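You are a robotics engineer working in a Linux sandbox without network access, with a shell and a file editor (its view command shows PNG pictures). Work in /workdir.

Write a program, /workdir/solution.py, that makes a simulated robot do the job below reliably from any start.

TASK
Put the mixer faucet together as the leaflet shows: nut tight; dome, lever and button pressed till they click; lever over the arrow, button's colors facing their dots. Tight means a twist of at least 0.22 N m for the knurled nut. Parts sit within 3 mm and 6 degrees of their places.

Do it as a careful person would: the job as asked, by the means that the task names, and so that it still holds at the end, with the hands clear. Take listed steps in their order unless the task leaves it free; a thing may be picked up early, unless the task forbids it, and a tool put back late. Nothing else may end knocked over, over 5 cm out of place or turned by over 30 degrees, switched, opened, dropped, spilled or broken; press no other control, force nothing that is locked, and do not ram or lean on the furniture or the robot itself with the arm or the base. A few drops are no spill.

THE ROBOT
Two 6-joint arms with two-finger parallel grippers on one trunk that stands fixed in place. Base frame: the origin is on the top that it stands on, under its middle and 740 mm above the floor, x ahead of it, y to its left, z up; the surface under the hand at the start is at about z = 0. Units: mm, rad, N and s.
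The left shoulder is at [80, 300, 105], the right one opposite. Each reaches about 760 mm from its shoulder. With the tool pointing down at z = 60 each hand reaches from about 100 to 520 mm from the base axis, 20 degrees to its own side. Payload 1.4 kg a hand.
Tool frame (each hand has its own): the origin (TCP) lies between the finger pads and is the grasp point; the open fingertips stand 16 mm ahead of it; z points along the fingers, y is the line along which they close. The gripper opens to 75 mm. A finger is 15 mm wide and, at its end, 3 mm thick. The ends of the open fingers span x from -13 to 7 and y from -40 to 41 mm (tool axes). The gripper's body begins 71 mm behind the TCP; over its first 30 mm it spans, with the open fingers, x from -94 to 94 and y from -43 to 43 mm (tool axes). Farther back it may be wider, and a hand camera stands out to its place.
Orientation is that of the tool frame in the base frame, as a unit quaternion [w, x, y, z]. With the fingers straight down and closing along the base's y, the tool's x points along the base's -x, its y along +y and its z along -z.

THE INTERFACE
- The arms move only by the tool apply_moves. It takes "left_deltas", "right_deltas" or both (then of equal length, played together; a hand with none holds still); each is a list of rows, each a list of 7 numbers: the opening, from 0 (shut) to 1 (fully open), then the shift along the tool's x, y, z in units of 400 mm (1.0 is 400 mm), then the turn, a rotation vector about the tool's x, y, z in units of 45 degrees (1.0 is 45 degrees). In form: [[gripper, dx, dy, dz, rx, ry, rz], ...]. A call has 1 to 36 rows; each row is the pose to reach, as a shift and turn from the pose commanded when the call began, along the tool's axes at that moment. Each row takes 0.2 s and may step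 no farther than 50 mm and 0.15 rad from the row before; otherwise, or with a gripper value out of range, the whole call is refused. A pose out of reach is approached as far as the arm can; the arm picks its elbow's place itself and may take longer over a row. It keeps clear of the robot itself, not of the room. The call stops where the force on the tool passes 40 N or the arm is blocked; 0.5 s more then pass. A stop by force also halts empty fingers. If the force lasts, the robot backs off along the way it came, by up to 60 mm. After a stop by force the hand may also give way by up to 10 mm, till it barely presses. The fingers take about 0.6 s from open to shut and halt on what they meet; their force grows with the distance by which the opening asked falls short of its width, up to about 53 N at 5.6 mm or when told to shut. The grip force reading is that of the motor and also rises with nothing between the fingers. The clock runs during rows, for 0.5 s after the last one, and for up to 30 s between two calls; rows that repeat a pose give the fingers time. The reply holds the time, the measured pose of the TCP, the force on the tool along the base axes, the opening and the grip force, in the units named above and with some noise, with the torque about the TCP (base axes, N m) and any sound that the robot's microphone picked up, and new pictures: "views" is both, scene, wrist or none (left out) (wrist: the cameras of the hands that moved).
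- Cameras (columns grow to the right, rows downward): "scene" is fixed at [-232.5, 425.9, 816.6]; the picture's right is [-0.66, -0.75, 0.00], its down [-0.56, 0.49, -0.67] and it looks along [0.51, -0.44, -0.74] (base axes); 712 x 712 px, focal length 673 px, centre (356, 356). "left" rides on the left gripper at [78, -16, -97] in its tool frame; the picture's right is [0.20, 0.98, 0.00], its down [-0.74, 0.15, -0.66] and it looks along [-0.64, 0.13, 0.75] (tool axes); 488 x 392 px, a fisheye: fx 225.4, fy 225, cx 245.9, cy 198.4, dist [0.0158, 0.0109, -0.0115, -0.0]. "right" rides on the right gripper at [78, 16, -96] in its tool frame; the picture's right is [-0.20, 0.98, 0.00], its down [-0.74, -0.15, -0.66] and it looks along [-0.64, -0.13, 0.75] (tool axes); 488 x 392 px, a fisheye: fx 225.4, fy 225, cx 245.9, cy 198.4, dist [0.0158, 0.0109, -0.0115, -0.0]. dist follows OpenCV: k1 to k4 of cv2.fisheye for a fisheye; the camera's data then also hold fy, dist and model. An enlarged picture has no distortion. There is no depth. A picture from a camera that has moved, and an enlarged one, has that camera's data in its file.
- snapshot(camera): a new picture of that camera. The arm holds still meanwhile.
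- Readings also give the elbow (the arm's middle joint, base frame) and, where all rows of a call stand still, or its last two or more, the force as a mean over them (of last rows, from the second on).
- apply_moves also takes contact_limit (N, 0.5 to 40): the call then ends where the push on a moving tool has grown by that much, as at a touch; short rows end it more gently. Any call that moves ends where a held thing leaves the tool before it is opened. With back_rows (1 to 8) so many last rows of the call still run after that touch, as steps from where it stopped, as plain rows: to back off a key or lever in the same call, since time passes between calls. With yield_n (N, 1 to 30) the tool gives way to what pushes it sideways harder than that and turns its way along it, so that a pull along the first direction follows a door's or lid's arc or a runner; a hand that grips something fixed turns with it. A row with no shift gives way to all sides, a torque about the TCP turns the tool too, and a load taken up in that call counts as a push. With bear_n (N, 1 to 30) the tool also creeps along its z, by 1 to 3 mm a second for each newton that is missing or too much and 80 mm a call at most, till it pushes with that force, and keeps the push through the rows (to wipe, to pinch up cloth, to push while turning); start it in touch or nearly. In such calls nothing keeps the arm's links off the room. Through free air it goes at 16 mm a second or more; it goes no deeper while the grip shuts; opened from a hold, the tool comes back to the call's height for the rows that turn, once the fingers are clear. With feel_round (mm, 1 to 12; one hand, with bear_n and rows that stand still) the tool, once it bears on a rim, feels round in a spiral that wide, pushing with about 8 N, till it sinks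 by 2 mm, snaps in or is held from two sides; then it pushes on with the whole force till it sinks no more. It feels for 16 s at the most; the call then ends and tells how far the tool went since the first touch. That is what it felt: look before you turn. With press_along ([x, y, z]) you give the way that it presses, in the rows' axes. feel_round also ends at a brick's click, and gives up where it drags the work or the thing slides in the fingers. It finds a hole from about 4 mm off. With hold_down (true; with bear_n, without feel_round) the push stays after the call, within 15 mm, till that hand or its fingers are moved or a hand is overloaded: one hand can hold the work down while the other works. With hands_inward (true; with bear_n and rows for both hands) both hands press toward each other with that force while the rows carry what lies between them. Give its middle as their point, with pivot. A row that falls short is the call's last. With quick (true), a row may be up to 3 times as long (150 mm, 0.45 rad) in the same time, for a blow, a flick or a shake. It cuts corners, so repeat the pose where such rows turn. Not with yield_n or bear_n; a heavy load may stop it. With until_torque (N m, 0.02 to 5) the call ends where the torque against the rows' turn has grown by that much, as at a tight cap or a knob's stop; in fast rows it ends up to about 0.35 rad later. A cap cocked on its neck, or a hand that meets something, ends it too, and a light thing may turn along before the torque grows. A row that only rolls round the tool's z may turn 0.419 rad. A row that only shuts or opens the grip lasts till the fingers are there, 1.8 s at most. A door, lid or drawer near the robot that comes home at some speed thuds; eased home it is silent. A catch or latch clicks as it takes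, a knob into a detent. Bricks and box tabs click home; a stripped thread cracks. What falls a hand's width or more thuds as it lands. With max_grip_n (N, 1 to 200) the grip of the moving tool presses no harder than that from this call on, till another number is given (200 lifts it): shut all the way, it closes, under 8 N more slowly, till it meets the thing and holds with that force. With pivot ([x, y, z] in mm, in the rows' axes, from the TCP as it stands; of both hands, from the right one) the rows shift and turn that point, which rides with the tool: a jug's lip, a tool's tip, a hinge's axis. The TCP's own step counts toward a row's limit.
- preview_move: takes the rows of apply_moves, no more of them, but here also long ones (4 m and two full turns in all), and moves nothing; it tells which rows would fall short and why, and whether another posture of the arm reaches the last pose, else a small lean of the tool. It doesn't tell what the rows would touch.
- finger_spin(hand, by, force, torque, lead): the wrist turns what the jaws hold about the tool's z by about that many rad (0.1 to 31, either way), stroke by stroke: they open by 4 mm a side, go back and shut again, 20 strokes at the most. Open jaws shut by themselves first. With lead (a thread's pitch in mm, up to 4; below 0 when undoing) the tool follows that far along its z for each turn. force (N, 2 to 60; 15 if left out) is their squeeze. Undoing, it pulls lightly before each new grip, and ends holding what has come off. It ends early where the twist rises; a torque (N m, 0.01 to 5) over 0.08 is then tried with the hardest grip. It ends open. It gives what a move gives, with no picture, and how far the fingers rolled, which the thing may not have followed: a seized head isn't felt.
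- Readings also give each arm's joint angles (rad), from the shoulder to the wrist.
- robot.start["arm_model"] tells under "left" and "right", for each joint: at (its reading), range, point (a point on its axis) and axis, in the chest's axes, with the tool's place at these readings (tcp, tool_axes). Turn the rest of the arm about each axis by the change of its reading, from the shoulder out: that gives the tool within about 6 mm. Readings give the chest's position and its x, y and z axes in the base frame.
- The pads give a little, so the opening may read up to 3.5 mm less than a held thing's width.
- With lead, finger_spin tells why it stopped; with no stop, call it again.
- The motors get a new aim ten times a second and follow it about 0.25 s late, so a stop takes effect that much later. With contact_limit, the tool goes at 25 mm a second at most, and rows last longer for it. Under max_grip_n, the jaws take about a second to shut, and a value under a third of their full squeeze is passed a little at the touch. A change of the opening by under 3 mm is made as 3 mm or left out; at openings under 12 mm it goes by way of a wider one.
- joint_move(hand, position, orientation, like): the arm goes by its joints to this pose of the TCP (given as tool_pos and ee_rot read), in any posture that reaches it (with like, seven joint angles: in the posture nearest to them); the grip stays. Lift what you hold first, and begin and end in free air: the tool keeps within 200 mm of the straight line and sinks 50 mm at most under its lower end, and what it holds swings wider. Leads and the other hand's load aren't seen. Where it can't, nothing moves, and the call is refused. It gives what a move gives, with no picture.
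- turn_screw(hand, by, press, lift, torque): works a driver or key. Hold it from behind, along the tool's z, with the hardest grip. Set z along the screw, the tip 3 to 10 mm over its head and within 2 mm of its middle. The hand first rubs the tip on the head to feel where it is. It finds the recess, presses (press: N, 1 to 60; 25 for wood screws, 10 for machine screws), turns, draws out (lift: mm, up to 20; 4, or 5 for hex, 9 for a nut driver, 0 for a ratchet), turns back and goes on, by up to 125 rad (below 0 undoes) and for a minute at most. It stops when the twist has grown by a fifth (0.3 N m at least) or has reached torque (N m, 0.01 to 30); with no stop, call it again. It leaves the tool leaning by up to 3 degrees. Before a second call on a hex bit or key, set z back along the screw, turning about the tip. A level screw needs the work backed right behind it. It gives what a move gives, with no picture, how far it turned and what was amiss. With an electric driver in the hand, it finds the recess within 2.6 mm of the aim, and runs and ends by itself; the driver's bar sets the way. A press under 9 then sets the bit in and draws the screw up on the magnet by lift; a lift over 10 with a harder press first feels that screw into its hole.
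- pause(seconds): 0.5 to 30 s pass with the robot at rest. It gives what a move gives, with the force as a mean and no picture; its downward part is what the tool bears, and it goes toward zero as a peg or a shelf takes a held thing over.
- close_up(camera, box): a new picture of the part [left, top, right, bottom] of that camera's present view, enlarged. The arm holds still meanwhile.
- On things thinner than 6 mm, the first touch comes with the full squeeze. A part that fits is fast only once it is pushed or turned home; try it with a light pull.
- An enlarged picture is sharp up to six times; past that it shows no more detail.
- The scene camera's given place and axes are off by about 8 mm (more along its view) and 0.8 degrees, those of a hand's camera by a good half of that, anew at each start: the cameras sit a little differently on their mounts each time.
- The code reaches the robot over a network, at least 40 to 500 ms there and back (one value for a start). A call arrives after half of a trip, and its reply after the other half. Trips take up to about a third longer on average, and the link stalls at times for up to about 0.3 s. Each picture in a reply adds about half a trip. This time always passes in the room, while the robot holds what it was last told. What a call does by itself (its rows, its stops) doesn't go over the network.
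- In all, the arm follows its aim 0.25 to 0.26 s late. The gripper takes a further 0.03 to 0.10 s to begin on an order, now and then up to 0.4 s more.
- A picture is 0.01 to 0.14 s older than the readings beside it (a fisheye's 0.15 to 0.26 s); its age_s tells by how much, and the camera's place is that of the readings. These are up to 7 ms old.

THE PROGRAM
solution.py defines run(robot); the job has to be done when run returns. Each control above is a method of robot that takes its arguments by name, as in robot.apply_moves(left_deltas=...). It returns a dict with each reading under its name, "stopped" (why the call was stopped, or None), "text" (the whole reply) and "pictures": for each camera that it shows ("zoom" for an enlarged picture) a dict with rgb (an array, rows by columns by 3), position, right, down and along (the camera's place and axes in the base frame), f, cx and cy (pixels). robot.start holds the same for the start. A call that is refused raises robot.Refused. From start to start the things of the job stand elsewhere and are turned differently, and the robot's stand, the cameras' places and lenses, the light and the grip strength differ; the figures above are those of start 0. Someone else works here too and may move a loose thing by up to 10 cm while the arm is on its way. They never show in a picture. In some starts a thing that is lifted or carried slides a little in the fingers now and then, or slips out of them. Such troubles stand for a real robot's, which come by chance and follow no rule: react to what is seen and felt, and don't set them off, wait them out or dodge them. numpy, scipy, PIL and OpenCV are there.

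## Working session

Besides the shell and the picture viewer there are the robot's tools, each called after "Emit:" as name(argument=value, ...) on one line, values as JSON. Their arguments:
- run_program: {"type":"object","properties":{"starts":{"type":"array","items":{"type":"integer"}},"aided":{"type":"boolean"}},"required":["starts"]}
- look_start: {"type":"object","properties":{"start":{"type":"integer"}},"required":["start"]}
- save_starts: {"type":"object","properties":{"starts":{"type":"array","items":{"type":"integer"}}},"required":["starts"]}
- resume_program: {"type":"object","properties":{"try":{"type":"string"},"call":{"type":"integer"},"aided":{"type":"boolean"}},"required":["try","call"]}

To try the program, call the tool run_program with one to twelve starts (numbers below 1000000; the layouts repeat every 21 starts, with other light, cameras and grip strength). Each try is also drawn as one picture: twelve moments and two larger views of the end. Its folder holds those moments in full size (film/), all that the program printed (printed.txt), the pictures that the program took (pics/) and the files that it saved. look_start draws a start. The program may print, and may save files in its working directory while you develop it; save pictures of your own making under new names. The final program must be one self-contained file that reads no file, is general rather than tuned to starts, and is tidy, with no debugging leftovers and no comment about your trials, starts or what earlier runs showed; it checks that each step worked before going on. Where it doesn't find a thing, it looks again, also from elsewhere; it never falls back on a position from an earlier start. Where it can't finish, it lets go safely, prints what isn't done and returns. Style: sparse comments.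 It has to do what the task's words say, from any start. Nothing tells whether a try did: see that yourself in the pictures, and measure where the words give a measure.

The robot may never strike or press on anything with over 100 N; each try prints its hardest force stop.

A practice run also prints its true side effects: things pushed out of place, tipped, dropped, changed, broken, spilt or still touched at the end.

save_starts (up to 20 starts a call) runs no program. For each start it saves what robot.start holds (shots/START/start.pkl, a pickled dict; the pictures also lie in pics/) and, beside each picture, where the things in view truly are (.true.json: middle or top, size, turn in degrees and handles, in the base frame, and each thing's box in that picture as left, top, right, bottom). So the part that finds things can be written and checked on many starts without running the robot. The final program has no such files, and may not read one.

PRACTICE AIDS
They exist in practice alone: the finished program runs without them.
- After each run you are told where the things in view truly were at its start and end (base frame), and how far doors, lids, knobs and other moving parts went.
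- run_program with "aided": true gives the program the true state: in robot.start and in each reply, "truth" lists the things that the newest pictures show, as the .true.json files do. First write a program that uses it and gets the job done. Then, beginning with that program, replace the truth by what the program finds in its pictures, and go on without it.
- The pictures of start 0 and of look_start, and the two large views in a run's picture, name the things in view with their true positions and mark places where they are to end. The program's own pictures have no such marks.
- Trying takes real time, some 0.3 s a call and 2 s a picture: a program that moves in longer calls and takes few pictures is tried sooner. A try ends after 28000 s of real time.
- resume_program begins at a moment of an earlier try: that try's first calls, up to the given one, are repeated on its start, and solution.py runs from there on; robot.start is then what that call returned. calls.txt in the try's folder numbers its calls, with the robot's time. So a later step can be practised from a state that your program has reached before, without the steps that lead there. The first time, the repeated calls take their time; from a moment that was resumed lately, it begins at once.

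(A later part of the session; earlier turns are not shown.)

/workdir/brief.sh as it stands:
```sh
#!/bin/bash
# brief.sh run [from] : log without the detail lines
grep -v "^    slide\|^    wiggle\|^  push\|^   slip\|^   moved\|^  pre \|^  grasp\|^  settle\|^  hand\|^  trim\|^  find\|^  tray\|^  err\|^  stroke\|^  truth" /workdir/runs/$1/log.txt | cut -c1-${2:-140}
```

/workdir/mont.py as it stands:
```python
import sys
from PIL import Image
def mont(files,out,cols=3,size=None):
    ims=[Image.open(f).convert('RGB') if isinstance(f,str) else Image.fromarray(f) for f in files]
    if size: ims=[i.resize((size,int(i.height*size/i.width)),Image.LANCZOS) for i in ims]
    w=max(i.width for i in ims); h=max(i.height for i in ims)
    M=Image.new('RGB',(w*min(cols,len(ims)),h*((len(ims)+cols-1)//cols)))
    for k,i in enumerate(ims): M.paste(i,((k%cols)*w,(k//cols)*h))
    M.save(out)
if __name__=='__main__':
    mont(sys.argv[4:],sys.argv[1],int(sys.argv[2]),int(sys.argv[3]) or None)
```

```bash
cd /workdir; free -m; cat /sys/fs/cgroup/memory.max /sys/fs/cgroup/memory.peak /sys/fs/cgroup/memory.events 2>/dev/null; dmesg 2>/dev/null | tail -5; for s in 0 1 2 3 5 14; do echo "-- $s"; ls runs/032_start$s | head -5 | tr '\n' ' '; tail -n 2 runs/032_start$s/log.txt runs/032_start$s/printed.txt | cut -c1-150; done; ./brief.sh 032_start4
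```

```text
               total        used        free      shared  buff/cache   available
Mem:            3984         333        3209          13         669        3650
Swap:              0           0           0
-- 0
ck_100.7.pkl log.txt pics printed.txt solution.py ==> runs/032_start0/log.txt <==
right arm calibrated to 0.4 mm
== CKPT call 46 t=100.7 real=98 wait=68 pics=22 calibrated

==> runs/032_start0/printed.txt <==
-- 1
ck_109.4.pkl log.txt pics printed.txt solution.py ==> runs/032_start1/log.txt <==
right arm calibrated to 0.4 mm
== CKPT call 45 t=109.4 real=104 wait=71 pics=22 calibrated

==> runs/032_start1/printed.txt <==
-- 2
ck_111.4.pkl log.txt pics printed.txt solution.py ==> runs/032_start2/log.txt <==
  tray [ 17.6  329.44   0.69] yaw 2.2 tilt 0.1 ['[ 18. 330.   0.] yaw 2.0 tilt 0.0']
  tray [  -0.59 -269.51   -0.36] yaw -1.5 tilt 0.0 ['[   0. -271.    0.] yaw -2.0 tilt 0.0']

==> runs/032_start2/printed.txt <==
-- 3
calls.txt ck_113.9.pkl film film.png log.txt ==> runs/032_start3/log.txt <==
  tray [   6.09 -287.54   -0.07] yaw -0.2 tilt 0.1 ['[   5. -285.    0.] yaw 0.0 tilt 0.0']
  find #0 foot ring: [-67.77 472.39   0.86] yaw 126.3 tilt 0.4 score 0.81

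==> runs/032_start3/printed.txt <==
-- 5
ck_97.3.pkl log.txt pics printed.txt solution.py ==> runs/032_start5/log.txt <==
  find #0 foot ring: [-133.16  238.62   -0.14] yaw 171.4 tilt 0.2 score 0.84
  find #1 lower glide ring: [-20.68 303.16  13.22] yaw 160.2 tilt 0.9 score 0.89

==> runs/032_start5/printed.txt <==
-- 14
ck_110.9.pkl log.txt pics printed.txt solution.py ==> runs/032_start14/log.txt <==
right arm calibrated to 0.2 mm
== CKPT call 50 t=110.9 real=104 wait=72 pics=24 calibrated

==> runs/032_start14/printed.txt <==
left arm calibrated to 0.3 mm
right arm calibrated to 0.4 mm
== CKPT call 45 t=97.7 real=79 wait=66 pics=22 calibrated
== CKPT call 91 t=281.1 real=791 wait=158 pics=41 found
foot ring left 4.3 spare 15 h 3.0 [ 0.  0. 45.] yaw 90.0 tilt 0.0 lean 29.0
== CKPT call 106 t=311.8 real=815 wait=178 pics=45 hover foot ring
  seat #15 foot ring: [-0.5  -0.34 33.56] yaw 94.7 tilt 0.8 score 0.58
== CKPT call 127 t=344.1 real=845 wait=206 pics=49 done foot ring
lower glide ring left 1.7 spare 15 h -2.0 [ 0.   0.  56.5] yaw -165.0 tilt 0.0 lean 22.0
== CKPT call 143 t=374.1 real=870 wait=226 pics=53 hover lower glide ring
  seat #21 lower glide ring: [-0.2  -0.47 44.75] yaw -168.1 tilt 0.5 score 0.68
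== CKPT call 166 t=406.4 real=902 wait=256 pics=57 done lower glide ring
spout left 1.7 spare 15 h 17.0 [ 0.  0. 48.] yaw 0.0 tilt 0.0 lean 29.0
== CKPT call 181 t=434.9 real=929 wait=277 pics=61 hover spout
  seat #27 spout: [ 0.88 -0.45 48.44] yaw 2.9 tilt 2.3 score 0.70
== CKPT call 202 t=466.1 real=961 wait=307 pics=65 done spout
upper glide ring left 2.2 spare 15 h 2.0 [  0.   0. 107.] yaw -105.0 tilt 0.0 lean 22.0
== CKPT call 219 t=493.2 real=988 wait=329 pics=69 hover upper glide ring
  seat #33 upper glide ring: [ -0.42   0.18 100.1 ] yaw -110.0 tilt 1.6 score 0.74
== CKPT call 236 t=520.6 real=1014 wait=353 pics=73 done upper glide ring
cartridge left 2.3 spare 15 h 44.0 [ 0.  0. 85.] yaw 0.0 tilt 0.0 lean 29.0
== CKPT call 253 t=553.9 real=1041 wait=376 pics=77 hover cartridge
  seat #39 cartridge: [ 0.25  0.17 84.91] yaw 0.1 tilt 0.7 score 0.79
== CKPT call 272 t=579.5 real=1074 wait=407 pics=81 done cartridge
nut right 1.3 spare 15 h 7.0 [  0.    0.  109.5] yaw 15.0 tilt 0.0 lean 29.0
== CKPT call 288 t=610.1 real=1107 wait=435 pics=85 hover nut
  seat #45 nut: [ -0.26   0.07 108.97] yaw 12.6 tilt 0.5 score 0.67
   [365] stopped in row 23 (left hand): the torque grew by the amount asked; the commanded pose is now the measured one
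   [373] stopped in row 3 (left hand): the torque grew by the amount asked; the commanded pose is now the measured one
   [379] stopped in row 4 (left hand): the torque grew by the amount asked; the commanded pose is now the measured one
  seat #46 nut: [ -0.12   0.01 104.55] yaw 14.3 tilt 0.5 score 0.63
== CKPT call 383 t=870.1 real=1442 wait=767 pics=91 done nut
dome right 1.9 spare 15 h 9.0 [  0.    0.  124.5] yaw 30.0 tilt 0.0 lean 29.0
== CKPT call 398 t=899.2 real=1467 wait=787 pics=95 hover dome
  seat #52 dome: [ -0.45  -0.18 126.24] yaw 26.0 tilt 0.5 score 0.84
   [449] heard: snap
  seat #53 dome: [ -0.11   0.03 124.84] yaw 28.2 tilt 0.3 score 0.83
== CKPT call 453 t=985.2 real=1556 wait=872 pics=102 done dome
lever left 1.0 spare 15 h 10.0 [  0.    0.  143.5] yaw 0.0 tilt 0.0 lean 29.0
== CKPT call 469 t=1019.4 real=1584 wait=897 pics=106 hover lever
  seat #59 lever: [  2.09   3.09 145.28] yaw -1.5 tilt 5.2 score 0.59
   [538] heard: snap
  seat #60 lever: [  0.64  -0.12 142.98] yaw -0.3 tilt 0.2 score 0.61
== CKPT call 541 t=1143.6 real=1760 wait=1068 pics=113 done lever
button right 5.6 spare 15 h 10.0 [ -20. -210.    4.] yaw 20.0 tilt 0.0 lean 15.0
button: the button is no longer there
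button right 5.3 spare 15 h 10.0 [ -20. -210.    4.] yaw 40.0 tilt 0.0 lean 22.0
button left 3.8 spare 15 h 11.0 [  0.   0. 167.] yaw 0.0 tilt 0.0 lean 29.0
== CKPT call 593 t=1264.4 real=1870 wait=1159 pics=125 hover button
   [606] heard: snap
  seat #73 button: [  0.24   0.24 168.42] yaw -3.9 tilt 1.0 score 0.80
  seat #77 button: [  0.     0.39 168.63] yaw -0.8 tilt 0.8 score 0.82
== CKPT call 629 t=1313.1 real=1933 wait=1216 pics=134 done button
  seat #78 spout: [-0.38 -1.01 49.83] yaw 3.3 tilt 2.1 score 0.67
  seat #79 lever: [  0.08   1.9  143.9 ] yaw -0.1 tilt 1.9 score 0.58
The faucet is assembled.
END 1335.1 1951.344111919403
```

```bash
cd /workdir; awk '/CKPT.*hover nut/{f=1} f' runs/032_start19/log.txt | cut -c1-170 | head -120
```

```text
== CKPT call 315 t=784.5 real=1205 wait=548 pics=90 hover nut
  trim [-0.24 -0.03 -0.27]
   slip 0.74 0.74 [-0.01 -0.11  0.06] [-0.05 -0.02  0.04]
  hand #47 nut: [ -1.41  -0.51 135.42] yaw -45.0 tilt 0.3 score 0.74
   moved in hand [-0.02  0.03 -0.04] [ 0.01  0.02 -0.  ]
  settle [-0.07 -0.12 -2.86] [ -0.32  -0.14 124.14] yaw -45.0 tilt 0.1
    slide 118.1 [ -0.85   0.15 118.94] yaw -44.9 tilt 0.1 [ 1.5  1.5 -0.6]
    slide 109.9 [ -0.31   0.46 110.73] yaw -44.9 tilt 0.2 [1.2 0.5 0. ]
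  seat #48 nut: [  0.     0.17 108.97] yaw -34.7 tilt 0.4 score 0.66
  stroke 143.9 None [0.0, 0.02, 0.01] 53.8
  stroke 144.4 None [0.16, -0.06, -0.05] 52.1
  stroke 143.9 None [0.02, -0.05, 0.04] 52.5
  stroke 143.7 None [-0.02, 0.07, 0.04] 53.5
  stroke 143.2 None [0.29, -0.11, 0.04] 53.8
  stroke 143.6 None [0.31, -0.12, 0.03] 53.3
  stroke 143.2 None [0.0, 0.06, 0.0] 52.1
   [387] stopped in row 24 (right hand): the torque grew by the amount asked; the commanded pose is now the measured one
  stroke 90.7 stopped in row 24 (right hand): the torque grew by the amount asked; the commanded pose is now the measured one [0.08, 0.02, -0.02] 53.1
   [393] stopped in row 3 (right hand): the torque grew by the amount asked; the commanded pose is now the measured one
  stroke 0.1 stopped in row 3 (right hand): the torque grew by the amount asked; the commanded pose is now the measured one [0.03, -0.07, 0.0] 52.9
  seat #49 nut: [ -0.31   0.13 104.57] yaw -27.5 tilt 0.5 score 0.71
  truth [('rled nut', [315.0, -113.0, 118.0], -68.0, 0), ('et block', [315.0, -113.0, 61.0], -90.0, 0)]
== CKPT call 396 t=1029.8 real=1491 wait=831 pics=96 done nut
dome right 1.7 spare 15 h 9.0 [  0.    0.  124.5] yaw 30.0 tilt 0.0 lean 22.0
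  pre #50 dome: [  54.28 -352.47    2.94] yaw -54.9 tilt 0.4 score 0.73
  pre #51 dome: [  54.62 -352.1     3.03] yaw -54.9 tilt 0.2 score 0.68
  pre #52 dome: [  55.29 -350.62    3.07] yaw -54.9 tilt 0.4 score 0.75
  grasp miss [-0.46  0.55  0.49] width 52.7 [-0.7  0.1  2.4]
   slip 0.87 0.85 [-0.   -0.02 -0.01] [-0.13  0.02  0.04]
  hand #53 dome: [  1.22  -2.56 175.89] yaw 29.1 tilt 0.5 score 0.85
   moved in hand [-1.5   0.25 -0.14] [ 0.46 -0.46  0.  ]
== CKPT call 411 t=1063.8 real=1519 wait=854 pics=100 hover dome
  trim [-0.66  0.33 -0.37]
   slip 0.87 0.87 [ 0.08  0.02 -0.06] [ 0.08 -0.06  0.  ]
  hand #54 dome: [ -1.05  -0.21 144.41] yaw 30.2 tilt 0.3 score 0.87
   moved in hand [-0.21 -0.01 -0.03] [-0.11  0.27  0.  ]
  settle [-0.24 -0.18  0.41] [ -0.9    0.15 134.41] yaw 29.9 tilt 0.2
    slide 128.4 [ -1.33   0.34 128.68] yaw 30.0 tilt 0.2 [ 0.5  0.  -0.1]
    slide 125.5 [ -0.15   1.12 127.97] yaw 30.0 tilt 0.4 [0.1 0.9 0.3]
  seat #55 dome: [  0.03   0.59 126.6 ] yaw 22.2 tilt 0.3 score 0.87
  push 3 [ -2.8   -0.08 144.1 ] [-0.15  0.09  0.09] [1.8 0.3 2.9] 28.8
  push 7 [ -3.14  -0.13 143.48] [ 0.06 -0.11 -0.01] [-0.3 -0.3  4.4] 28.8
  push 11 [ -3.3   -0.66 142.98] [-0.04  0.11  0.03] [-0.4 -0.3  8.2] 28.8
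  push 15 [ -3.95  -1.11 142.19] [-0.17  0.29  0.03] [ 0.6  0.3 10.9] 28.8
  push 19 [ -5.29  -1.52 141.23] [-0.5   0.54  0.09] [ 0.1 -0.2 15.3] 28.8
   [440] heard: snap
  push 23 [ -5.37  -3.05 139.13] [-0.55  0.79 -0.03] [ 0.3  0.6 18.9] 28.8
  seat #56 dome: [ -0.25   0.13 124.91] yaw 18.3 tilt 0.4 score 0.90
  truth [('me cover', [315.0, -113.0, 134.0], -10.0, 0), ('et block', [315.0, -113.0, 61.0], -90.0, 0)]
== CKPT call 443 t=1115.5 real=1580 wait=911 pics=107 done dome
lever right 3.3 spare 15 h 9.0 [  -5.   -180.      8.39] yaw 80.0 tilt 15.0 lean 22.0
  pre #57 lever: [ -40.41 -306.19    2.82] yaw 114.1 tilt 0.1 score 0.74
  pre #58 lever: [ -40.83 -306.68    2.31] yaw 114.0 tilt 0.2 score 0.79
  pre #59 lever: [ -39.94 -305.76    2.56] yaw 114.2 tilt 0.4 score 0.80
  grasp miss [-0.49  0.27  0.19] width 33.2 [-0.8 -0.4  2. ]
   [458] stopped in row 9 (right hand): the held thing left the tool; the commanded pose is now the measured one
lever: the lever slipped out
  find #60 lever: [ -15.49 -238.22   18.41] yaw 86.2 tilt 91.5 score 0.66
  find #61 lever: [ -35.79 -276.13   20.35] yaw -91.6 tilt 90.0 score 0.51
  find #62 lever: [ -13.55 -238.77   17.11] yaw 84.6 tilt 89.2 score 0.78
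lever: no hand can move the lever
lever: no hand can move the lever
lever: no hand can move the lever
lever: no hand can move the lever
lever: no hand can move the lever
lever: no hand can move the lever
lever: no hand can move the lever
lever: no hand can move the lever
lever: no hand can move the lever
lever: no hand can move the lever
lever: no hand can move the lever
lever: no hand can move the lever
lever: no hand can move the lever
Stopped: the lever is not in its place. Not mounted: lever, button
END 1191.2 1652.041587114334
```

```bash
cd /workdir; ./brief.sh 032_start19 | head -50; grep "moved in hand" runs/032_start19/log.txt runs/032_start4/log.txt | cut -c1-100 | awk '{print}' | head -60; sed -n 455,460p runs/032_start19/calls.txt | cut -c1-200; python3 mont.py m.png 3 500 runs/032_start19/v_060*.jpg runs/032_start19/v_061*.jpg runs/032_start19/v_062*.jpg runs/032_start4/v_059*.jpg runs/032_start4/v_077*.jpg runs/032_start4/v_079*.jpg
```

```text
left arm calibrated to 0.3 mm
right arm calibrated to 0.2 mm
== CKPT call 49 t=126.4 real=95 wait=80 pics=23 calibrated
== CKPT call 94 t=357.4 real=802 wait=189 pics=41 found
foot ring right 1.7 spare 15 h 4.0 [ 0.  0. 45.] yaw -165.0 tilt 0.0 lean 43.0
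== CKPT call 109 t=391.8 real=827 wait=212 pics=45 hover foot ring
  seat #14 foot ring: [-0.51 -0.34 33.86] yaw -170.6 tilt 0.4 score 0.65
== CKPT call 133 t=431.0 real=862 wait=243 pics=49 done foot ring
lower glide ring left 1.7 spare 15 h -1.0 [ 0.   0.  56.5] yaw 60.0 tilt 0.0 lean 29.0
== CKPT call 149 t=467.1 real=890 wait=267 pics=53 hover lower glide ring
  seat #20 lower glide ring: [-0.92  0.39 44.9 ] yaw 54.2 tilt 0.8 score 0.71
== CKPT call 165 t=495.2 real=917 wait=292 pics=57 done lower glide ring
spout left 1.9 spare 15 h 17.0 [ 0.  0. 48.] yaw 0.0 tilt 0.0 lean 29.0
== CKPT call 180 t=529.5 real=947 wait=316 pics=61 hover spout
  seat #26 spout: [ 0.5   0.3  48.78] yaw -0.0 tilt 2.1 score 0.73
== CKPT call 215 t=593.1 real=1008 wait=375 pics=65 done spout
upper glide ring left 2.5 spare 15 h 2.0 [  0.   0. 107.] yaw 165.0 tilt 0.0 lean 29.0
== CKPT call 231 t=628.2 real=1036 wait=397 pics=69 hover upper glide ring
  seat #32 upper glide ring: [-0.34 -0.18 99.91] yaw 170.1 tilt 1.7 score 0.76
== CKPT call 247 t=656.6 real=1074 wait=433 pics=73 done upper glide ring
cartridge right 2.2 spare 15 h 43.0 [ 0.  0. 85.] yaw 0.0 tilt 0.0 lean 22.0
== CKPT call 265 t=694.3 real=1108 wait=463 pics=77 hover cartridge
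  seat #38 cartridge: [ 0.37  0.3  84.97] yaw -0.1 tilt 0.6 score 0.82
== CKPT call 280 t=719.1 real=1137 wait=490 pics=81 done cartridge
nut right 1.1 spare 15 h 6.0 [  0.    0.  109.5] yaw 0.0 tilt 0.0 lean 22.0
   [294] stopped in row 7 (right hand): the held thing left the tool; the commanded pose is now the measured one
nut: the nut slipped out
nut right 1.1 spare 15 h 6.0 [  0.    0.  109.5] yaw -45.0 tilt 0.0 lean 22.0
== CKPT call 315 t=784.5 real=1205 wait=548 pics=90 hover nut
  seat #48 nut: [  0.     0.17 108.97] yaw -34.7 tilt 0.4 score 0.66
   [387] stopped in row 24 (right hand): the torque grew by the amount asked; the commanded pose is now the measured one
   [393] stopped in row 3 (right hand): the torque grew by the amount asked; the commanded pose is now the measured one
  seat #49 nut: [ -0.31   0.13 104.57] yaw -27.5 tilt 0.5 score 0.71
== CKPT call 396 t=1029.8 real=1491 wait=831 pics=96 done nut
dome right 1.7 spare 15 h 9.0 [  0.    0.  124.5] yaw 30.0 tilt 0.0 lean 22.0
== CKPT call 411 t=1063.8 real=1519 wait=854 pics=100 hover dome
  seat #55 dome: [  0.03   0.59 126.6 ] yaw 22.2 tilt 0.3 score 0.87
   [440] heard: snap
  seat #56 dome: [ -0.25   0.13 124.91] yaw 18.3 tilt 0.4 score 0.90
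== CKPT call 443 t=1115.5 real=1580 wait=911 pics=107 done dome
lever right 3.3 spare 15 h 9.0 [  -5.   -180.      8.39] yaw 80.0 tilt 15.0 lean 22.0
   [458] stopped in row 9 (right hand): the held thing left the tool; the commanded pose is now the measured one
lever: the lever slipped out
lever: no hand can move the lever
lever: no hand can move the lever
lever: no hand can move the lever
lever: no hand can move the lever
lever: no hand can move the lever
lever: no hand can move the lever
lever: no hand can move the lever
runs/032_start19/log.txt:   moved in hand [ 0.66 -0.33  0.09] [ 0.14 -0.09  0.  ]
runs/032_start19/log.txt:   moved in hand [-0.28 -0.37 -0.08] [-0.05  0.03  0.  ]
runs/032_start19/log.txt:   moved in hand [ 1.09  0.81 -0.1 ] [ 0.73  0.17 -0.  ]
runs/032_start19/log.txt:   moved in hand [-0.07 -0.03 -0.1 ] [ 0.06 -0.27  0.  ]
runs/032_start19/log.txt:   moved in hand [ 0.25 -0.07  0.24] [ 0.25 -0.03 -0.33]
runs/032_start19/log.txt:   moved in hand [-0.22 -0.08  0.15] [-0.11  0.03  0.08]
runs/032_start19/log.txt:   moved in hand [ 0.28 -0.91  0.18] [-0.45 -0.23 -0.  ]
runs/032_start19/log.txt:   moved in hand [ 0.32 -0.2   0.14] [-0.02 -0.3  -0.  ]
runs/032_start19/log.txt:   moved in hand [1.34 0.   0.67] [ 0.88 -1.29 -0.27]
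runs/032_start19/log.txt:   moved in hand [ 0.04 -0.02 -0.14] [-0.08  0.15 -0.09]
runs/032_start19/log.txt:   moved in hand [0.42 0.26 0.11] [ 0.6  -0.35  0.  ]
runs/032_start19/log.txt:   moved in hand [-0.02  0.03 -0.04] [ 0.01  0.02 -0.  ]
runs/032_start19/log.txt:   moved in hand [-1.5   0.25 -0.14] [ 0.46 -0.46  0.  ]
runs/032_start19/log.txt:   moved in hand [-0.21 -0.01 -0.03] [-0.11  0.27  0.  ]
runs/032_start4/log.txt:   moved in hand [0.76 0.58 0.02] [ 0.04 -0.01  0.  ]
runs/032_start4/log.txt:   moved in hand [0.13 0.22 0.1 ] [ 0.04 -0.11  0.  ]
runs/032_start4/log.txt:   moved in hand [0.77 1.02 0.49] [-0.3  -0.82 -0.  ]
runs/032_start4/log.txt:   moved in hand [ 0.08 -0.08  0.04] [-0.11 -0.23 -0.  ]
runs/032_start4/log.txt:   moved in hand [-1.73 -1.27  0.93] [ 0.21 -0.19 -1.62]
runs/032_start4/log.txt:   moved in hand [ 0.84  0.05 -0.73] [-1.39 -0.4  -1.38]
runs/032_start4/log.txt:   moved in hand [0.19 1.52 0.4 ] [-0.28  0.74  0.  ]
runs/032_start4/log.txt:   moved in hand [-0.05  0.65 -0.57] [ 0.27  0.04 -0.  ]
runs/032_start4/log.txt:   moved in hand [-0.36 -0.54  0.55] [-0.57 -0.98 -0.62]
runs/032_start4/log.txt:   moved in hand [-0.04  0.08 -0.03] [-0.03 -0.02  0.24]
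runs/032_start4/log.txt:   moved in hand [ 1.61  1.9  -0.4 ] [ 0.27 -0.44  0.  ]
runs/032_start4/log.txt:   moved in hand [-0.01 -0.01  0.01] [-0.03 -0.   -0.  ]
runs/032_start4/log.txt:   moved in hand [ 0.01  2.18 -0.02] [ 0.32 -0.3   0.  ]
runs/032_start4/log.txt:   moved in hand [-0.05 -0.03  0.  ] [-0.    0.03  0.  ]
runs/032_start4/log.txt:   moved in hand [ 2.35 -0.93 -0.89] [ 0.13 -0.4   0.26]
runs/032_start4/log.txt:   moved in hand [ 0.45 -0.09 -0.15] [-0.42 -0.28 -0.  ]
runs/032_start4/log.txt:   moved in hand [-0.97 -0.94 -0.3 ] [ 0.3  -0.01  1.96]
runs/032_start4/log.txt:   moved in hand [ 1.52 -2.12  0.09] [-0.02 -0.17  3.21]
runs/032_start4/log.txt:   moved in hand [ 0.1  -0.15 -0.13] [ 0.07 -0.08  0.79]
455 1137.1 s apply_moves
456 1138.7 s apply_moves
457 1141.7 s apply_moves
458 1144.5 s apply_moves
459 1146.1 s apply_moves
460 1148.8 s apply_moves
```

View /workdir/m.png

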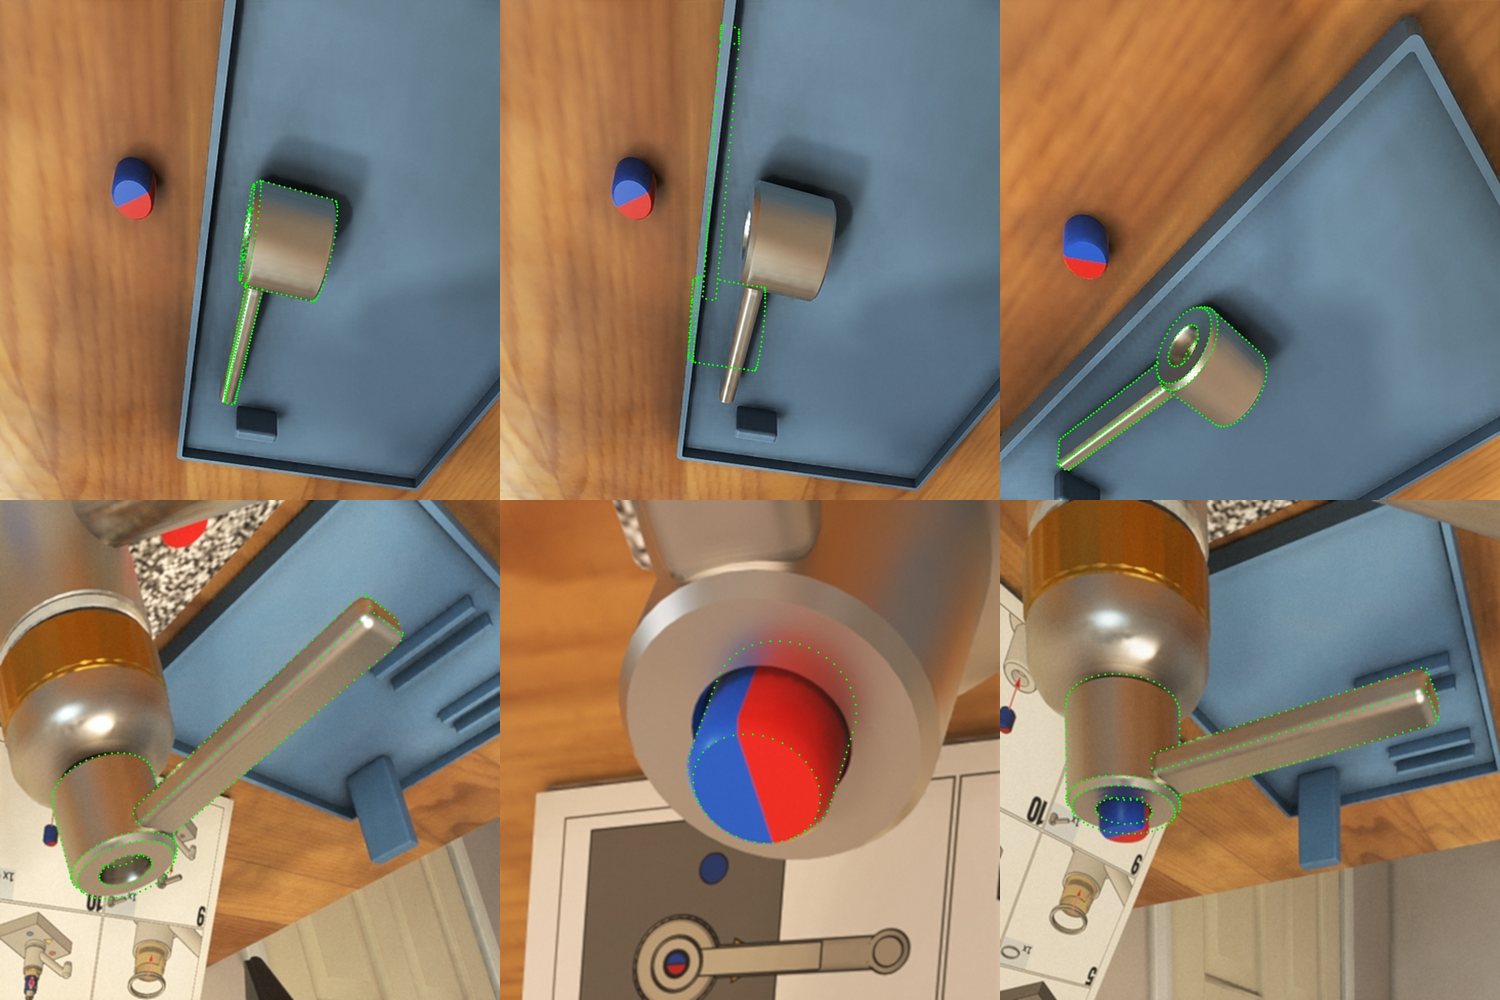

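```bash
cd /workdir; wc -l src/*.py; cat src/a_geometry.py src/b_shapes.py
```

```text
  257 src/a_geometry.py
  108 src/b_shapes.py
  327 src/c_vision.py
  256 src/d_arm.py
  201 src/e_cell.py
  492 src/f_job.py
 1641 total
"""Assembles the mixer faucet. Units: mm, rad, N. Poses are 4x4 matrices."""
import contextlib
import itertools

import cv2
import numpy as np
from scipy.optimize import least_squares
from scipy.spatial.transform import Rotation

rad = np.radians
norm = np.linalg.norm
inv = np.linalg.inv
UP = np.array([0.0, 0.0, 1.0])


class Trouble(Exception):
    """A step did not work."""


class NoView(Trouble):
    """No camera can be brought to see a place."""


class Missing(Exception):
    """A part is nowhere to be found."""


# ---------------------------------------------------------------- geometry

def pose(R, p):
    T = np.zeros(np.broadcast_shapes(np.shape(R)[:-2], np.shape(p)[:-1]) + (4, 4))
    T[..., :3, :3], T[..., :3, 3], T[..., 3, 3] = R, p, 1
    return T


def vector(*parts):
    return np.stack(np.broadcast_arrays(*parts), -1).astype(float)


def shift(x, y, z):
    return pose(np.eye(3), vector(x, y, z))


def turn(x, y, z):
    v = vector(x, y, z)
    return pose(Rotation.from_rotvec(v.reshape(-1, 3)).as_matrix().reshape(v.shape + (3,)), 0)


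def twist(x):
    return shift(*x[3:6]) @ turn(*x[:3])


def at(T, P):
    """Points moved by a pose, or by each of a stack of poses."""
    origin = T[..., :3, 3]
    return np.asarray(P) @ T[..., :3, :3].swapaxes(-1, -2) + (origin[..., None, :] if np.ndim(P) > 1 else origin)


def rotvec(T):
    return Rotation.from_matrix(T[..., :3, :3].reshape(-1, 3, 3)).as_rotvec().reshape(T.shape[:-2] + (3,))


def unit(v):
    return np.asarray(v, float) / np.maximum(norm(v, axis=-1, keepdims=True), 1e-12)


def wrap(a):
    return (a + np.pi) % (2 * np.pi) - np.pi


def heading(T):
    return np.arctan2(T[..., 1, 0], T[..., 0, 0])


def tilt(T):
    return np.arccos(np.clip(T[..., 2, 2], -1, 1))


def about(point, T):
    return shift(*point) @ T @ shift(*-np.asarray(point))


def level(T):
    return shift(T[0, 3], T[1, 3], 0) @ turn(0, 0, heading(T))


def raised(T, z):
    return shift(0, 0, z) @ T


def at_height(T, z):
    return raised(T, z - T[2, 3])


def between(A, B, step=30.0, angle=0.1):
    """Poses along the straight way from A to B, without A."""
    D = inv(A) @ B
    v = rotvec(D)
    n = int(max(norm(D[:3, 3]) / step, norm(v) / angle)) + 1
    return A @ twist(np.outer(np.r_[v, D[:3, 3]], np.arange(1, n + 1) / n))


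def leaning(azimuth, lean):
    """Tool axes with level jaws, the fingers leaning from straight down toward the azimuth."""
    return turn(0, 0, azimuth) @ turn(0, np.pi - lean, 0)


def fingertips(azimuth, lean, ahead, height):
    """Leaning tool poses with the fingertips' lowest corner at this height and this far ahead of the z axis."""
    return turn(0, 0, azimuth) @ shift(ahead, 0, height) @ leaning(0, lean) @ shift(-6 * np.sign(lean), 0, -16)


def circle(r, z, centre=(0, 0), step=2.0):
    a = np.linspace(0, 2 * np.pi, max(20, int(2 * np.pi * r / step)), endpoint=False)
    return (np.c_[centre[0] + r * np.cos(a), centre[1] + r * np.sin(a), z + 0 * a],
            np.c_[-np.sin(a), np.cos(a), 0 * a])


def segment(a, b, step=2.0):
    a, b = np.array(a, float), np.array(b, float)
    n = max(1, int(norm(b - a) / step))
    return a + (b - a) * ((np.arange(n) + 0.5) / n)[:, None], np.tile(unit(b - a), (n, 1))


def join(curves):
    curves = [(np.zeros((0, 3)), np.zeros((0, 3)))] + list(curves)
    return np.vstack([c[0] for c in curves]), np.vstack([c[1] for c in curves])


class Lathe:
    """A turned solid. The outline runs up the outside and down the inside; rims index its sharp corners."""

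    def __init__(self, outline, rims=(), frame=np.eye(4), step=2.0):
        self.outline, self.rims, self.frame, self.step = np.array(outline, float), rims, frame, step
        self.inward = inv(frame)
        self.circles = [circle(r, z, step=step) for r, z in self.outline]
        self.low = self.outline[:, 1].min() - 10
        width, height = ((self.outline.max(0) - [0, self.low] + 10) * 5).astype(int)
        solid = np.zeros((height, width), np.uint8)
        cv2.fillPoly(solid, [np.round((self.outline - [0, self.low]) * 5).astype(np.int32)], 1)
        inner = np.maximum(cv2.distanceTransform(solid, cv2.DIST_L2, 5) - 1, 0)
        self.field = (cv2.distanceTransform(1 - solid, cv2.DIST_L2, 5) - inner) / 5

    def distance(self, P):
        Q = at(self.inward, P)
        r, z = np.hypot(Q[..., 0], Q[..., 1]) * 5, (Q[..., 2] - self.low) * 5
        i, j = np.clip(z, 0, self.field.shape[0] - 1), np.minimum(r, self.field.shape[1] - 1)
        return self.field[(i + 0.5).astype(int), (j + 0.5).astype(int)] + np.hypot(z - i, r - j) / 5

    def edges(self, eye):
        e = at(self.inward, eye)
        sides = np.roll(self.outline, -1, 0) - self.outline
        curves = []
        for i, ((r, z), (dr, dz), (P, t)) in enumerate(zip(self.outline, sides, self.circles)):
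            if r > 0 and self.rims:
                out = P[:, :2] @ e[:2] / r - r
                before, after = (side[1] * out > side[0] * (e[2] - z) for side in (sides[i - 1], sides[i]))
                convex = sides[i - 1, 0] * dz > sides[i - 1, 1] * dr
                keep = before | after if i in self.rims else (before != after) & convex
                curves.append((P[keep], t[keep]))
            c = (r + (e[2] - z) * dr / dz) / max(np.hypot(e[0], e[1]), 1e-6) if dz > 0.5 else 1
            if abs(c) < 1:
                for a in np.arctan2(e[1], e[0]) + np.arccos(c) * np.array([1, -1]):
                    u = np.array([np.cos(a), np.sin(a)])
                    curves.append(segment([*(r * u), z], [*((r + dr) * u), z + dz], self.step))
        P, t = join(curves)
        return at(self.frame, P), t @ self.frame[:3, :3].T


class Box:
    def __init__(self, low, high, frame=np.eye(4), step=2.0):
        self.middle, self.half = np.add(high, low) / 2, np.subtract(high, low) / 2
        self.inward = inv(frame)
        corners = [np.where([i & 1, i & 2, i & 4], high, low) for i in range(8)]
        P, t = join(segment(corners[i], corners[i | b], step) for i in range(8) for b in (1, 2, 4) if not i & b)
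        self.lines = at(frame, P), t @ frame[:3, :3].T

    def distance(self, P):
        d = abs(at(self.inward, P) - self.middle) - self.half
        return norm(np.maximum(d, 0), axis=-1) + np.minimum(d.max(-1), 0)

    def edges(self, eye):
        return self.lines


class Lines:
    """Edges with no solid behind them."""

    def __init__(self, *curves):
        self.lines = join(curves)

    def distance(self, P):
        return np.full(P.shape[:-1], 1e3)

    def edges(self, eye):
        return self.lines


def rod(r, a, b):
    """A round bar between two points (x, z)."""
    way = np.subtract(b, a)
    return Lathe([(r, 0), (r, norm(way)), (0, norm(way)), (0, 0)], [], shift(a[0], 0, a[1]) @ turn(0, np.arctan2(*way), 0))


class Shape:
    """A solid made of pieces."""

    def __init__(self, *pieces):
        self.pieces, self.sketches = pieces, {}
        points = np.vstack([p.edges(eye)[0] for p in pieces for eye in np.r_[np.eye(3), -np.eye(3)] * 400])
        self.skin = points[np.unique(points // 7, axis=0, return_index=True)[1]]
        self.middle, self.half = (points.max(0) + points.min(0)) / 2, np.ptp(points, axis=0) / 2
        points = self.middle + self.half * np.random.default_rng(0).uniform(-1, 1, (3000, 3))
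        self.flesh = points[self.distance(points, 1) < -0.7][:32]

    def distance(self, P, reach):
        """Signed distances; exact only within reach."""
        x, y, z = np.moveaxis(abs(P - self.middle) - self.half, -1, 0)
        d = np.maximum(np.maximum(x, y), z)
        near = d < reach
        if near.any():
            P = P[near]
            d[near] = np.min([piece.distance(P) for piece in self.pieces], axis=0)
        return d

    def gap(self, T, points, radii):
        """The least distance from each set of balls to the shape in pose T, up to 30 mm."""
        inward, radii = inv(T), np.broadcast_to(radii, points.shape[-2])
        probes = points[..., ::6, :]
        near = ((abs(at(inward, probes) - self.middle) - self.half).max(-1) < 130).any(-1)
        gaps = np.full(near.shape, 30.0)
        if near.any():
            inward = np.broadcast_to(inward, near.shape + (4, 4))[near]
            gaps[near] = (self.distance(at(inward, points[near]), radii + 30) - radii).min(-1).clip(None, 30)
        return gaps

    def hides(self, P, eye):
        rays = P[:, None] + unit(eye - P)[:, None] * np.cumsum(np.linspace(0.5, 5, 45))[:, None]
        return self.distance(rays, 1).min(1) < -0.25

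    def edges(self, eye):
        P, t = join(piece.edges(eye) for piece in self.pieces)
        seen = ~self.hides(P, eye)
        return P[seen], t[seen]

    def sketch(self, eyes, count):
        """For each eye, a few edge points and their directions."""
        ways = unit(eyes - self.middle)
        cells = np.round(np.arctan2(ways[:, 1], ways[:, 0]) / rad(15)) % 24 + 24 * np.round(np.arccos(ways[:, 2]) / rad(12))
        cells, index = np.unique(cells, return_inverse=True)
        for cell in set(cells) - set(self.sketches):
            way = (turn(0, 0, rad(15) * (cell % 24)) @ turn(0, rad(12) * (cell // 24), 0))[:3, 2]
            edges = np.array(self.edges(self.middle + 250 * way), np.float32)
            self.sketches[cell] = edges[:, (np.arange(96) * 0.618034 % 1 * edges.shape[1]).astype(int)]
        return np.stack([self.sketches[cell][:, :count] for cell in cells], 1)[:, index]


# ---------------------------------------------------------------- the things
# The world frame is the block's: its origin lies on the table under the faucet, and the arrow points along -x.
# A part's origin is at its foot, and its lug, handle or tube points along -x.

SLAB, FLOOR = 33.0, 4.0
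MARKS = np.array([[-20, 55, SLAB], [-20, -55, SLAB], [-45, 0, SLAB]])
ARROW = np.array([[-37, 12.9, SLAB], [-37, -12.9, SLAB], [-61, 0, SLAB]])
SLAB_CORNERS = np.array([[x, y, SLAB] for x in (-65, 65) for y in (-85, 85)])
BLOCK = Shape(Box([-65, -85, 0], [65, 85, SLAB], step=8),
              Lathe([(21.15, SLAB), (21.15, 108), (20, 119.5), (18.6, 121), (17.5, 118), (17.5, 85), (0, 85), (0, SLAB)], [0, 3]),
              Lines(*(circle(8.9, SLAB, mark, 1.5) for mark in MARKS[:2]), *(segment(ARROW[i - 1], ARROW[i], 1.5) for i in range(3))))

FOOT = Shape(Lathe([(29, 0), (29, 6), (26.5, 10), (21.8, 10), (21.8, 0)], [0, 2, 3, 4]))
GLIDE = Shape(Lathe([(26.05, 0), (26.05, 2.5), (21.85, 2.5), (21.85, 0)], range(4)))
OUTLET = -130.5
SPOUT = Shape(Lathe([(26.5, 0), (26.5, 50), (21.8, 50), (21.8, 0)], range(4)),
              rod(9.45, (-28, 20.3), (-105, 82.7)), rod(9.45, (-105, 82.7), (-124, 94.7)),
              Lathe([(12, 71.7), (12, 77.5), (12.6, 77.5), (12.6, 102), (8.45, 106), (0, 106), (0, 71.7)], [0, 2, 3, 4],
                    shift(OUTLET, 0, 0)))
CARTRIDGE = Shape(Lathe([(17.45, 0), (17.45, 36.3), (11, 36.3), (11, 52.8), (9.5, 54.5), (0, 54.5), (0, 0)], range(4)),
                  Box([-4.4, -4.4, 54], [4.4, 4.4, 75.1]), Box([-21, -3.75, 27.6], [-17, 3.75, 35.3], step=0.8))
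NUT = Shape(Lathe([(26.6, 0), (26.6, 20), (20.1, 20), (20.1, 26.9), (11.8, 26.9), (11.8, 15), (20, 15), (20, 0)], range(5)))
DOME = Shape(Lathe([(27, 0), (27, 8.5), (25.5, 12), (23.4, 15), (20, 17), (12.7, 18), (12.7, 15.5), (20, 10), (20, 0)], [0, 5]))
LEVER = Shape(Lathe([(17, 0), (17, 28.4), (15.5, 30.5), (8.45, 30.5), (8.45, 23), (0, 23), (0, 0)], range(5)),
              Box([-91.6, -7.4, 20.6], [-15, 7.4, 26]))
BUTTON = Shape(Lathe([(7.55, 0), (7.55, 11), (6.6, 12.45), (0, 12.45), (0, 0)], [0, 2], step=1))

RIM = [Box([-85, -135, 0], [-81, 135, 10], step=6), Box([81, -135, 0], [85, 135, 10], step=6),
       Box([-85, -135, 0], [85, -131, 10], step=6), Box([-85, 131, 0], [85, 135, 10], step=6)]
RING_RESTS = [Box([-70, y - 2, FLOOR], [-14, y + 2, 13]) for y in (-12, 12, 76, 100)] + [Box([27, 80.5, FLOOR], [57, 93.5, 74])]
LEVER_REST = [Box([-53, -94.5, FLOOR], [-31, -86.5, 23])]
TRAYS = [Shape(*RIM, *RING_RESTS), Shape(*RIM, *LEVER_REST)]

LEAFLET_ZONE = Shape(Box([0, -340, -40], [150, 340, 310], shift(105, 0, 0) @ turn(0, rad(27), 0), step=30))
WALL = -555.0
TABLE = np.array([[-260, -550], [170, 550]])
MAST = Shape(Lathe([(70, 0), (70, 600), (0, 600), (0, 0)], [0, 1], step=30))
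PLINTH = Shape(Lathe([(38, 0), (38, 50), (50, 60), (50, 100), (0, 100), (0, 0)], [0, 3], step=30))
UPPER_ARM = Shape(Box([-38, -45, -35], [38, 45, 300], step=30))
FOREARM = Shape(Box([-45, -45, -40], [290, 45, 105], step=30))
HAND = Shape(Box([-100, -65, -260], [105, 65, 16], step=30))

# Colours as log(R / B) and log(G / sqrt(R B)), then how far each may stray.
PALE, BRASS, BLUE = (0.27, 0.02, 0.33, 0.2), (1.7, 0.35, 0.6, 0.3), (-1.1, -0.02, 0.42, 0.2)
RED, SLATE = (1.0, -0.5, 0.8, 0.36), (-0.45, 0.04, 0.33, 0.2)

SPARES = (15, 7)  # how much wider than a part the fingers open: as a rule, and in tight places


class Thing:
    def __init__(self, name, shape, place=None):
        self.name, self.shape, self.pose = name, shape, place

    def points(self):
        return at(self.pose, self.shape.skin)

    def middle(self):
        return at(self.pose, self.shape.middle)

    def hides(self, P, eye):
        inward = inv(self.pose)
        return self.shape.hides(at(inward, P), at(inward, eye))


class Part(Thing):
    """Its foot meets the faucet at the height entry and ends at seat; the fingers let go of it higher by drop.

    Grips are heights of the fingertips over the foot, the best first. Rests are rolls and pitches at rest, in degrees.
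    A picture has to bear the part out with the score clear. A part that snaps on is pressed with the fingers span apart.
    """

    def __init__(self, name, shape, width, grips, entry, seat, clear, drop=0, keyed=False, span=None,
                 rests=((0, 0),), colour=PALE):
        super().__init__(name, shape)
        self.width, self.grips, self.grip_x, self.entry, self.seat, self.drop = width, grips, 0, entry, seat, drop
        self.clear, self.keyed, self.span, self.colour = clear, keyed, span, colour
        self.rests = [turn(rad(roll), 0, 0) @ turn(0, rad(pitch), 0) for roll, pitch in rests]
        self.snaps = span is not None
        self.last_seen, self.loose = None, self.snaps or shape is NUT
        self.opening, self.failed_grasps = width + SPARES[0], []

    def core(self, T):
        """Points of the part in this pose, near where it is gripped."""
        return at(T, self.shape.skin[abs(self.shape.skin[:, 0] - self.grip_x) < 85])

    def resting(self, x, y, yaw, floor, attitude):
        """Poses in which the part's lowest point lies on a floor."""
        return shift(x, y, floor - at(attitude, self.shape.skin)[..., 2].min(-1)) @ turn(0, 0, yaw) @ attitude

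    def lose(self):
        if self.pose is not None:
            self.last_seen, self.pose = self.pose, None


def kit():
    sideways = (85, 0), (-85, 0)
    any_way = (0, 0), (90, 0), (-90, 0), (0, 90), (0, -90)
    return [Part("foot ring", FOOT, 57, (0,), 121, 33, 0.72, drop=12),
            Part("lower glide ring", GLIDE, 51, (-4, -0.5), 121, 44.5, 0.76, drop=12),
            Part("spout", SPOUT, 52, (14, 27, 36), 121, 48, 0.6, keyed=True, rests=((0, -30), (0, 0), *sideways)),
            Part("upper glide ring", GLIDE, 51, (-4, -0.5), 121, 99, 0.76, drop=8),
            Part("cartridge", CARTRIDGE, 22, (41,), 121, 85, 0.7, keyed=True, rests=any_way, colour=BLUE),
            Part("nut", NUT, 53, (4, 10), 124, 103.5, 0.65, drop=6, rests=any_way[:2], colour=BRASS),
            Part("dome", DOME, 53, (2, 6.5), 131, 124.5, 0.63, span=29),
            Part("lever", LEVER, 34, (7,), 160, 143.5, 0.68, keyed=True, span=20, rests=((0, -15), (0, 0), *sideways)),
            Part("button", BUTTON, 15, (8,), 174, 167, 0.68, keyed=True, span=0, rests=any_way, colour=RED)]
```

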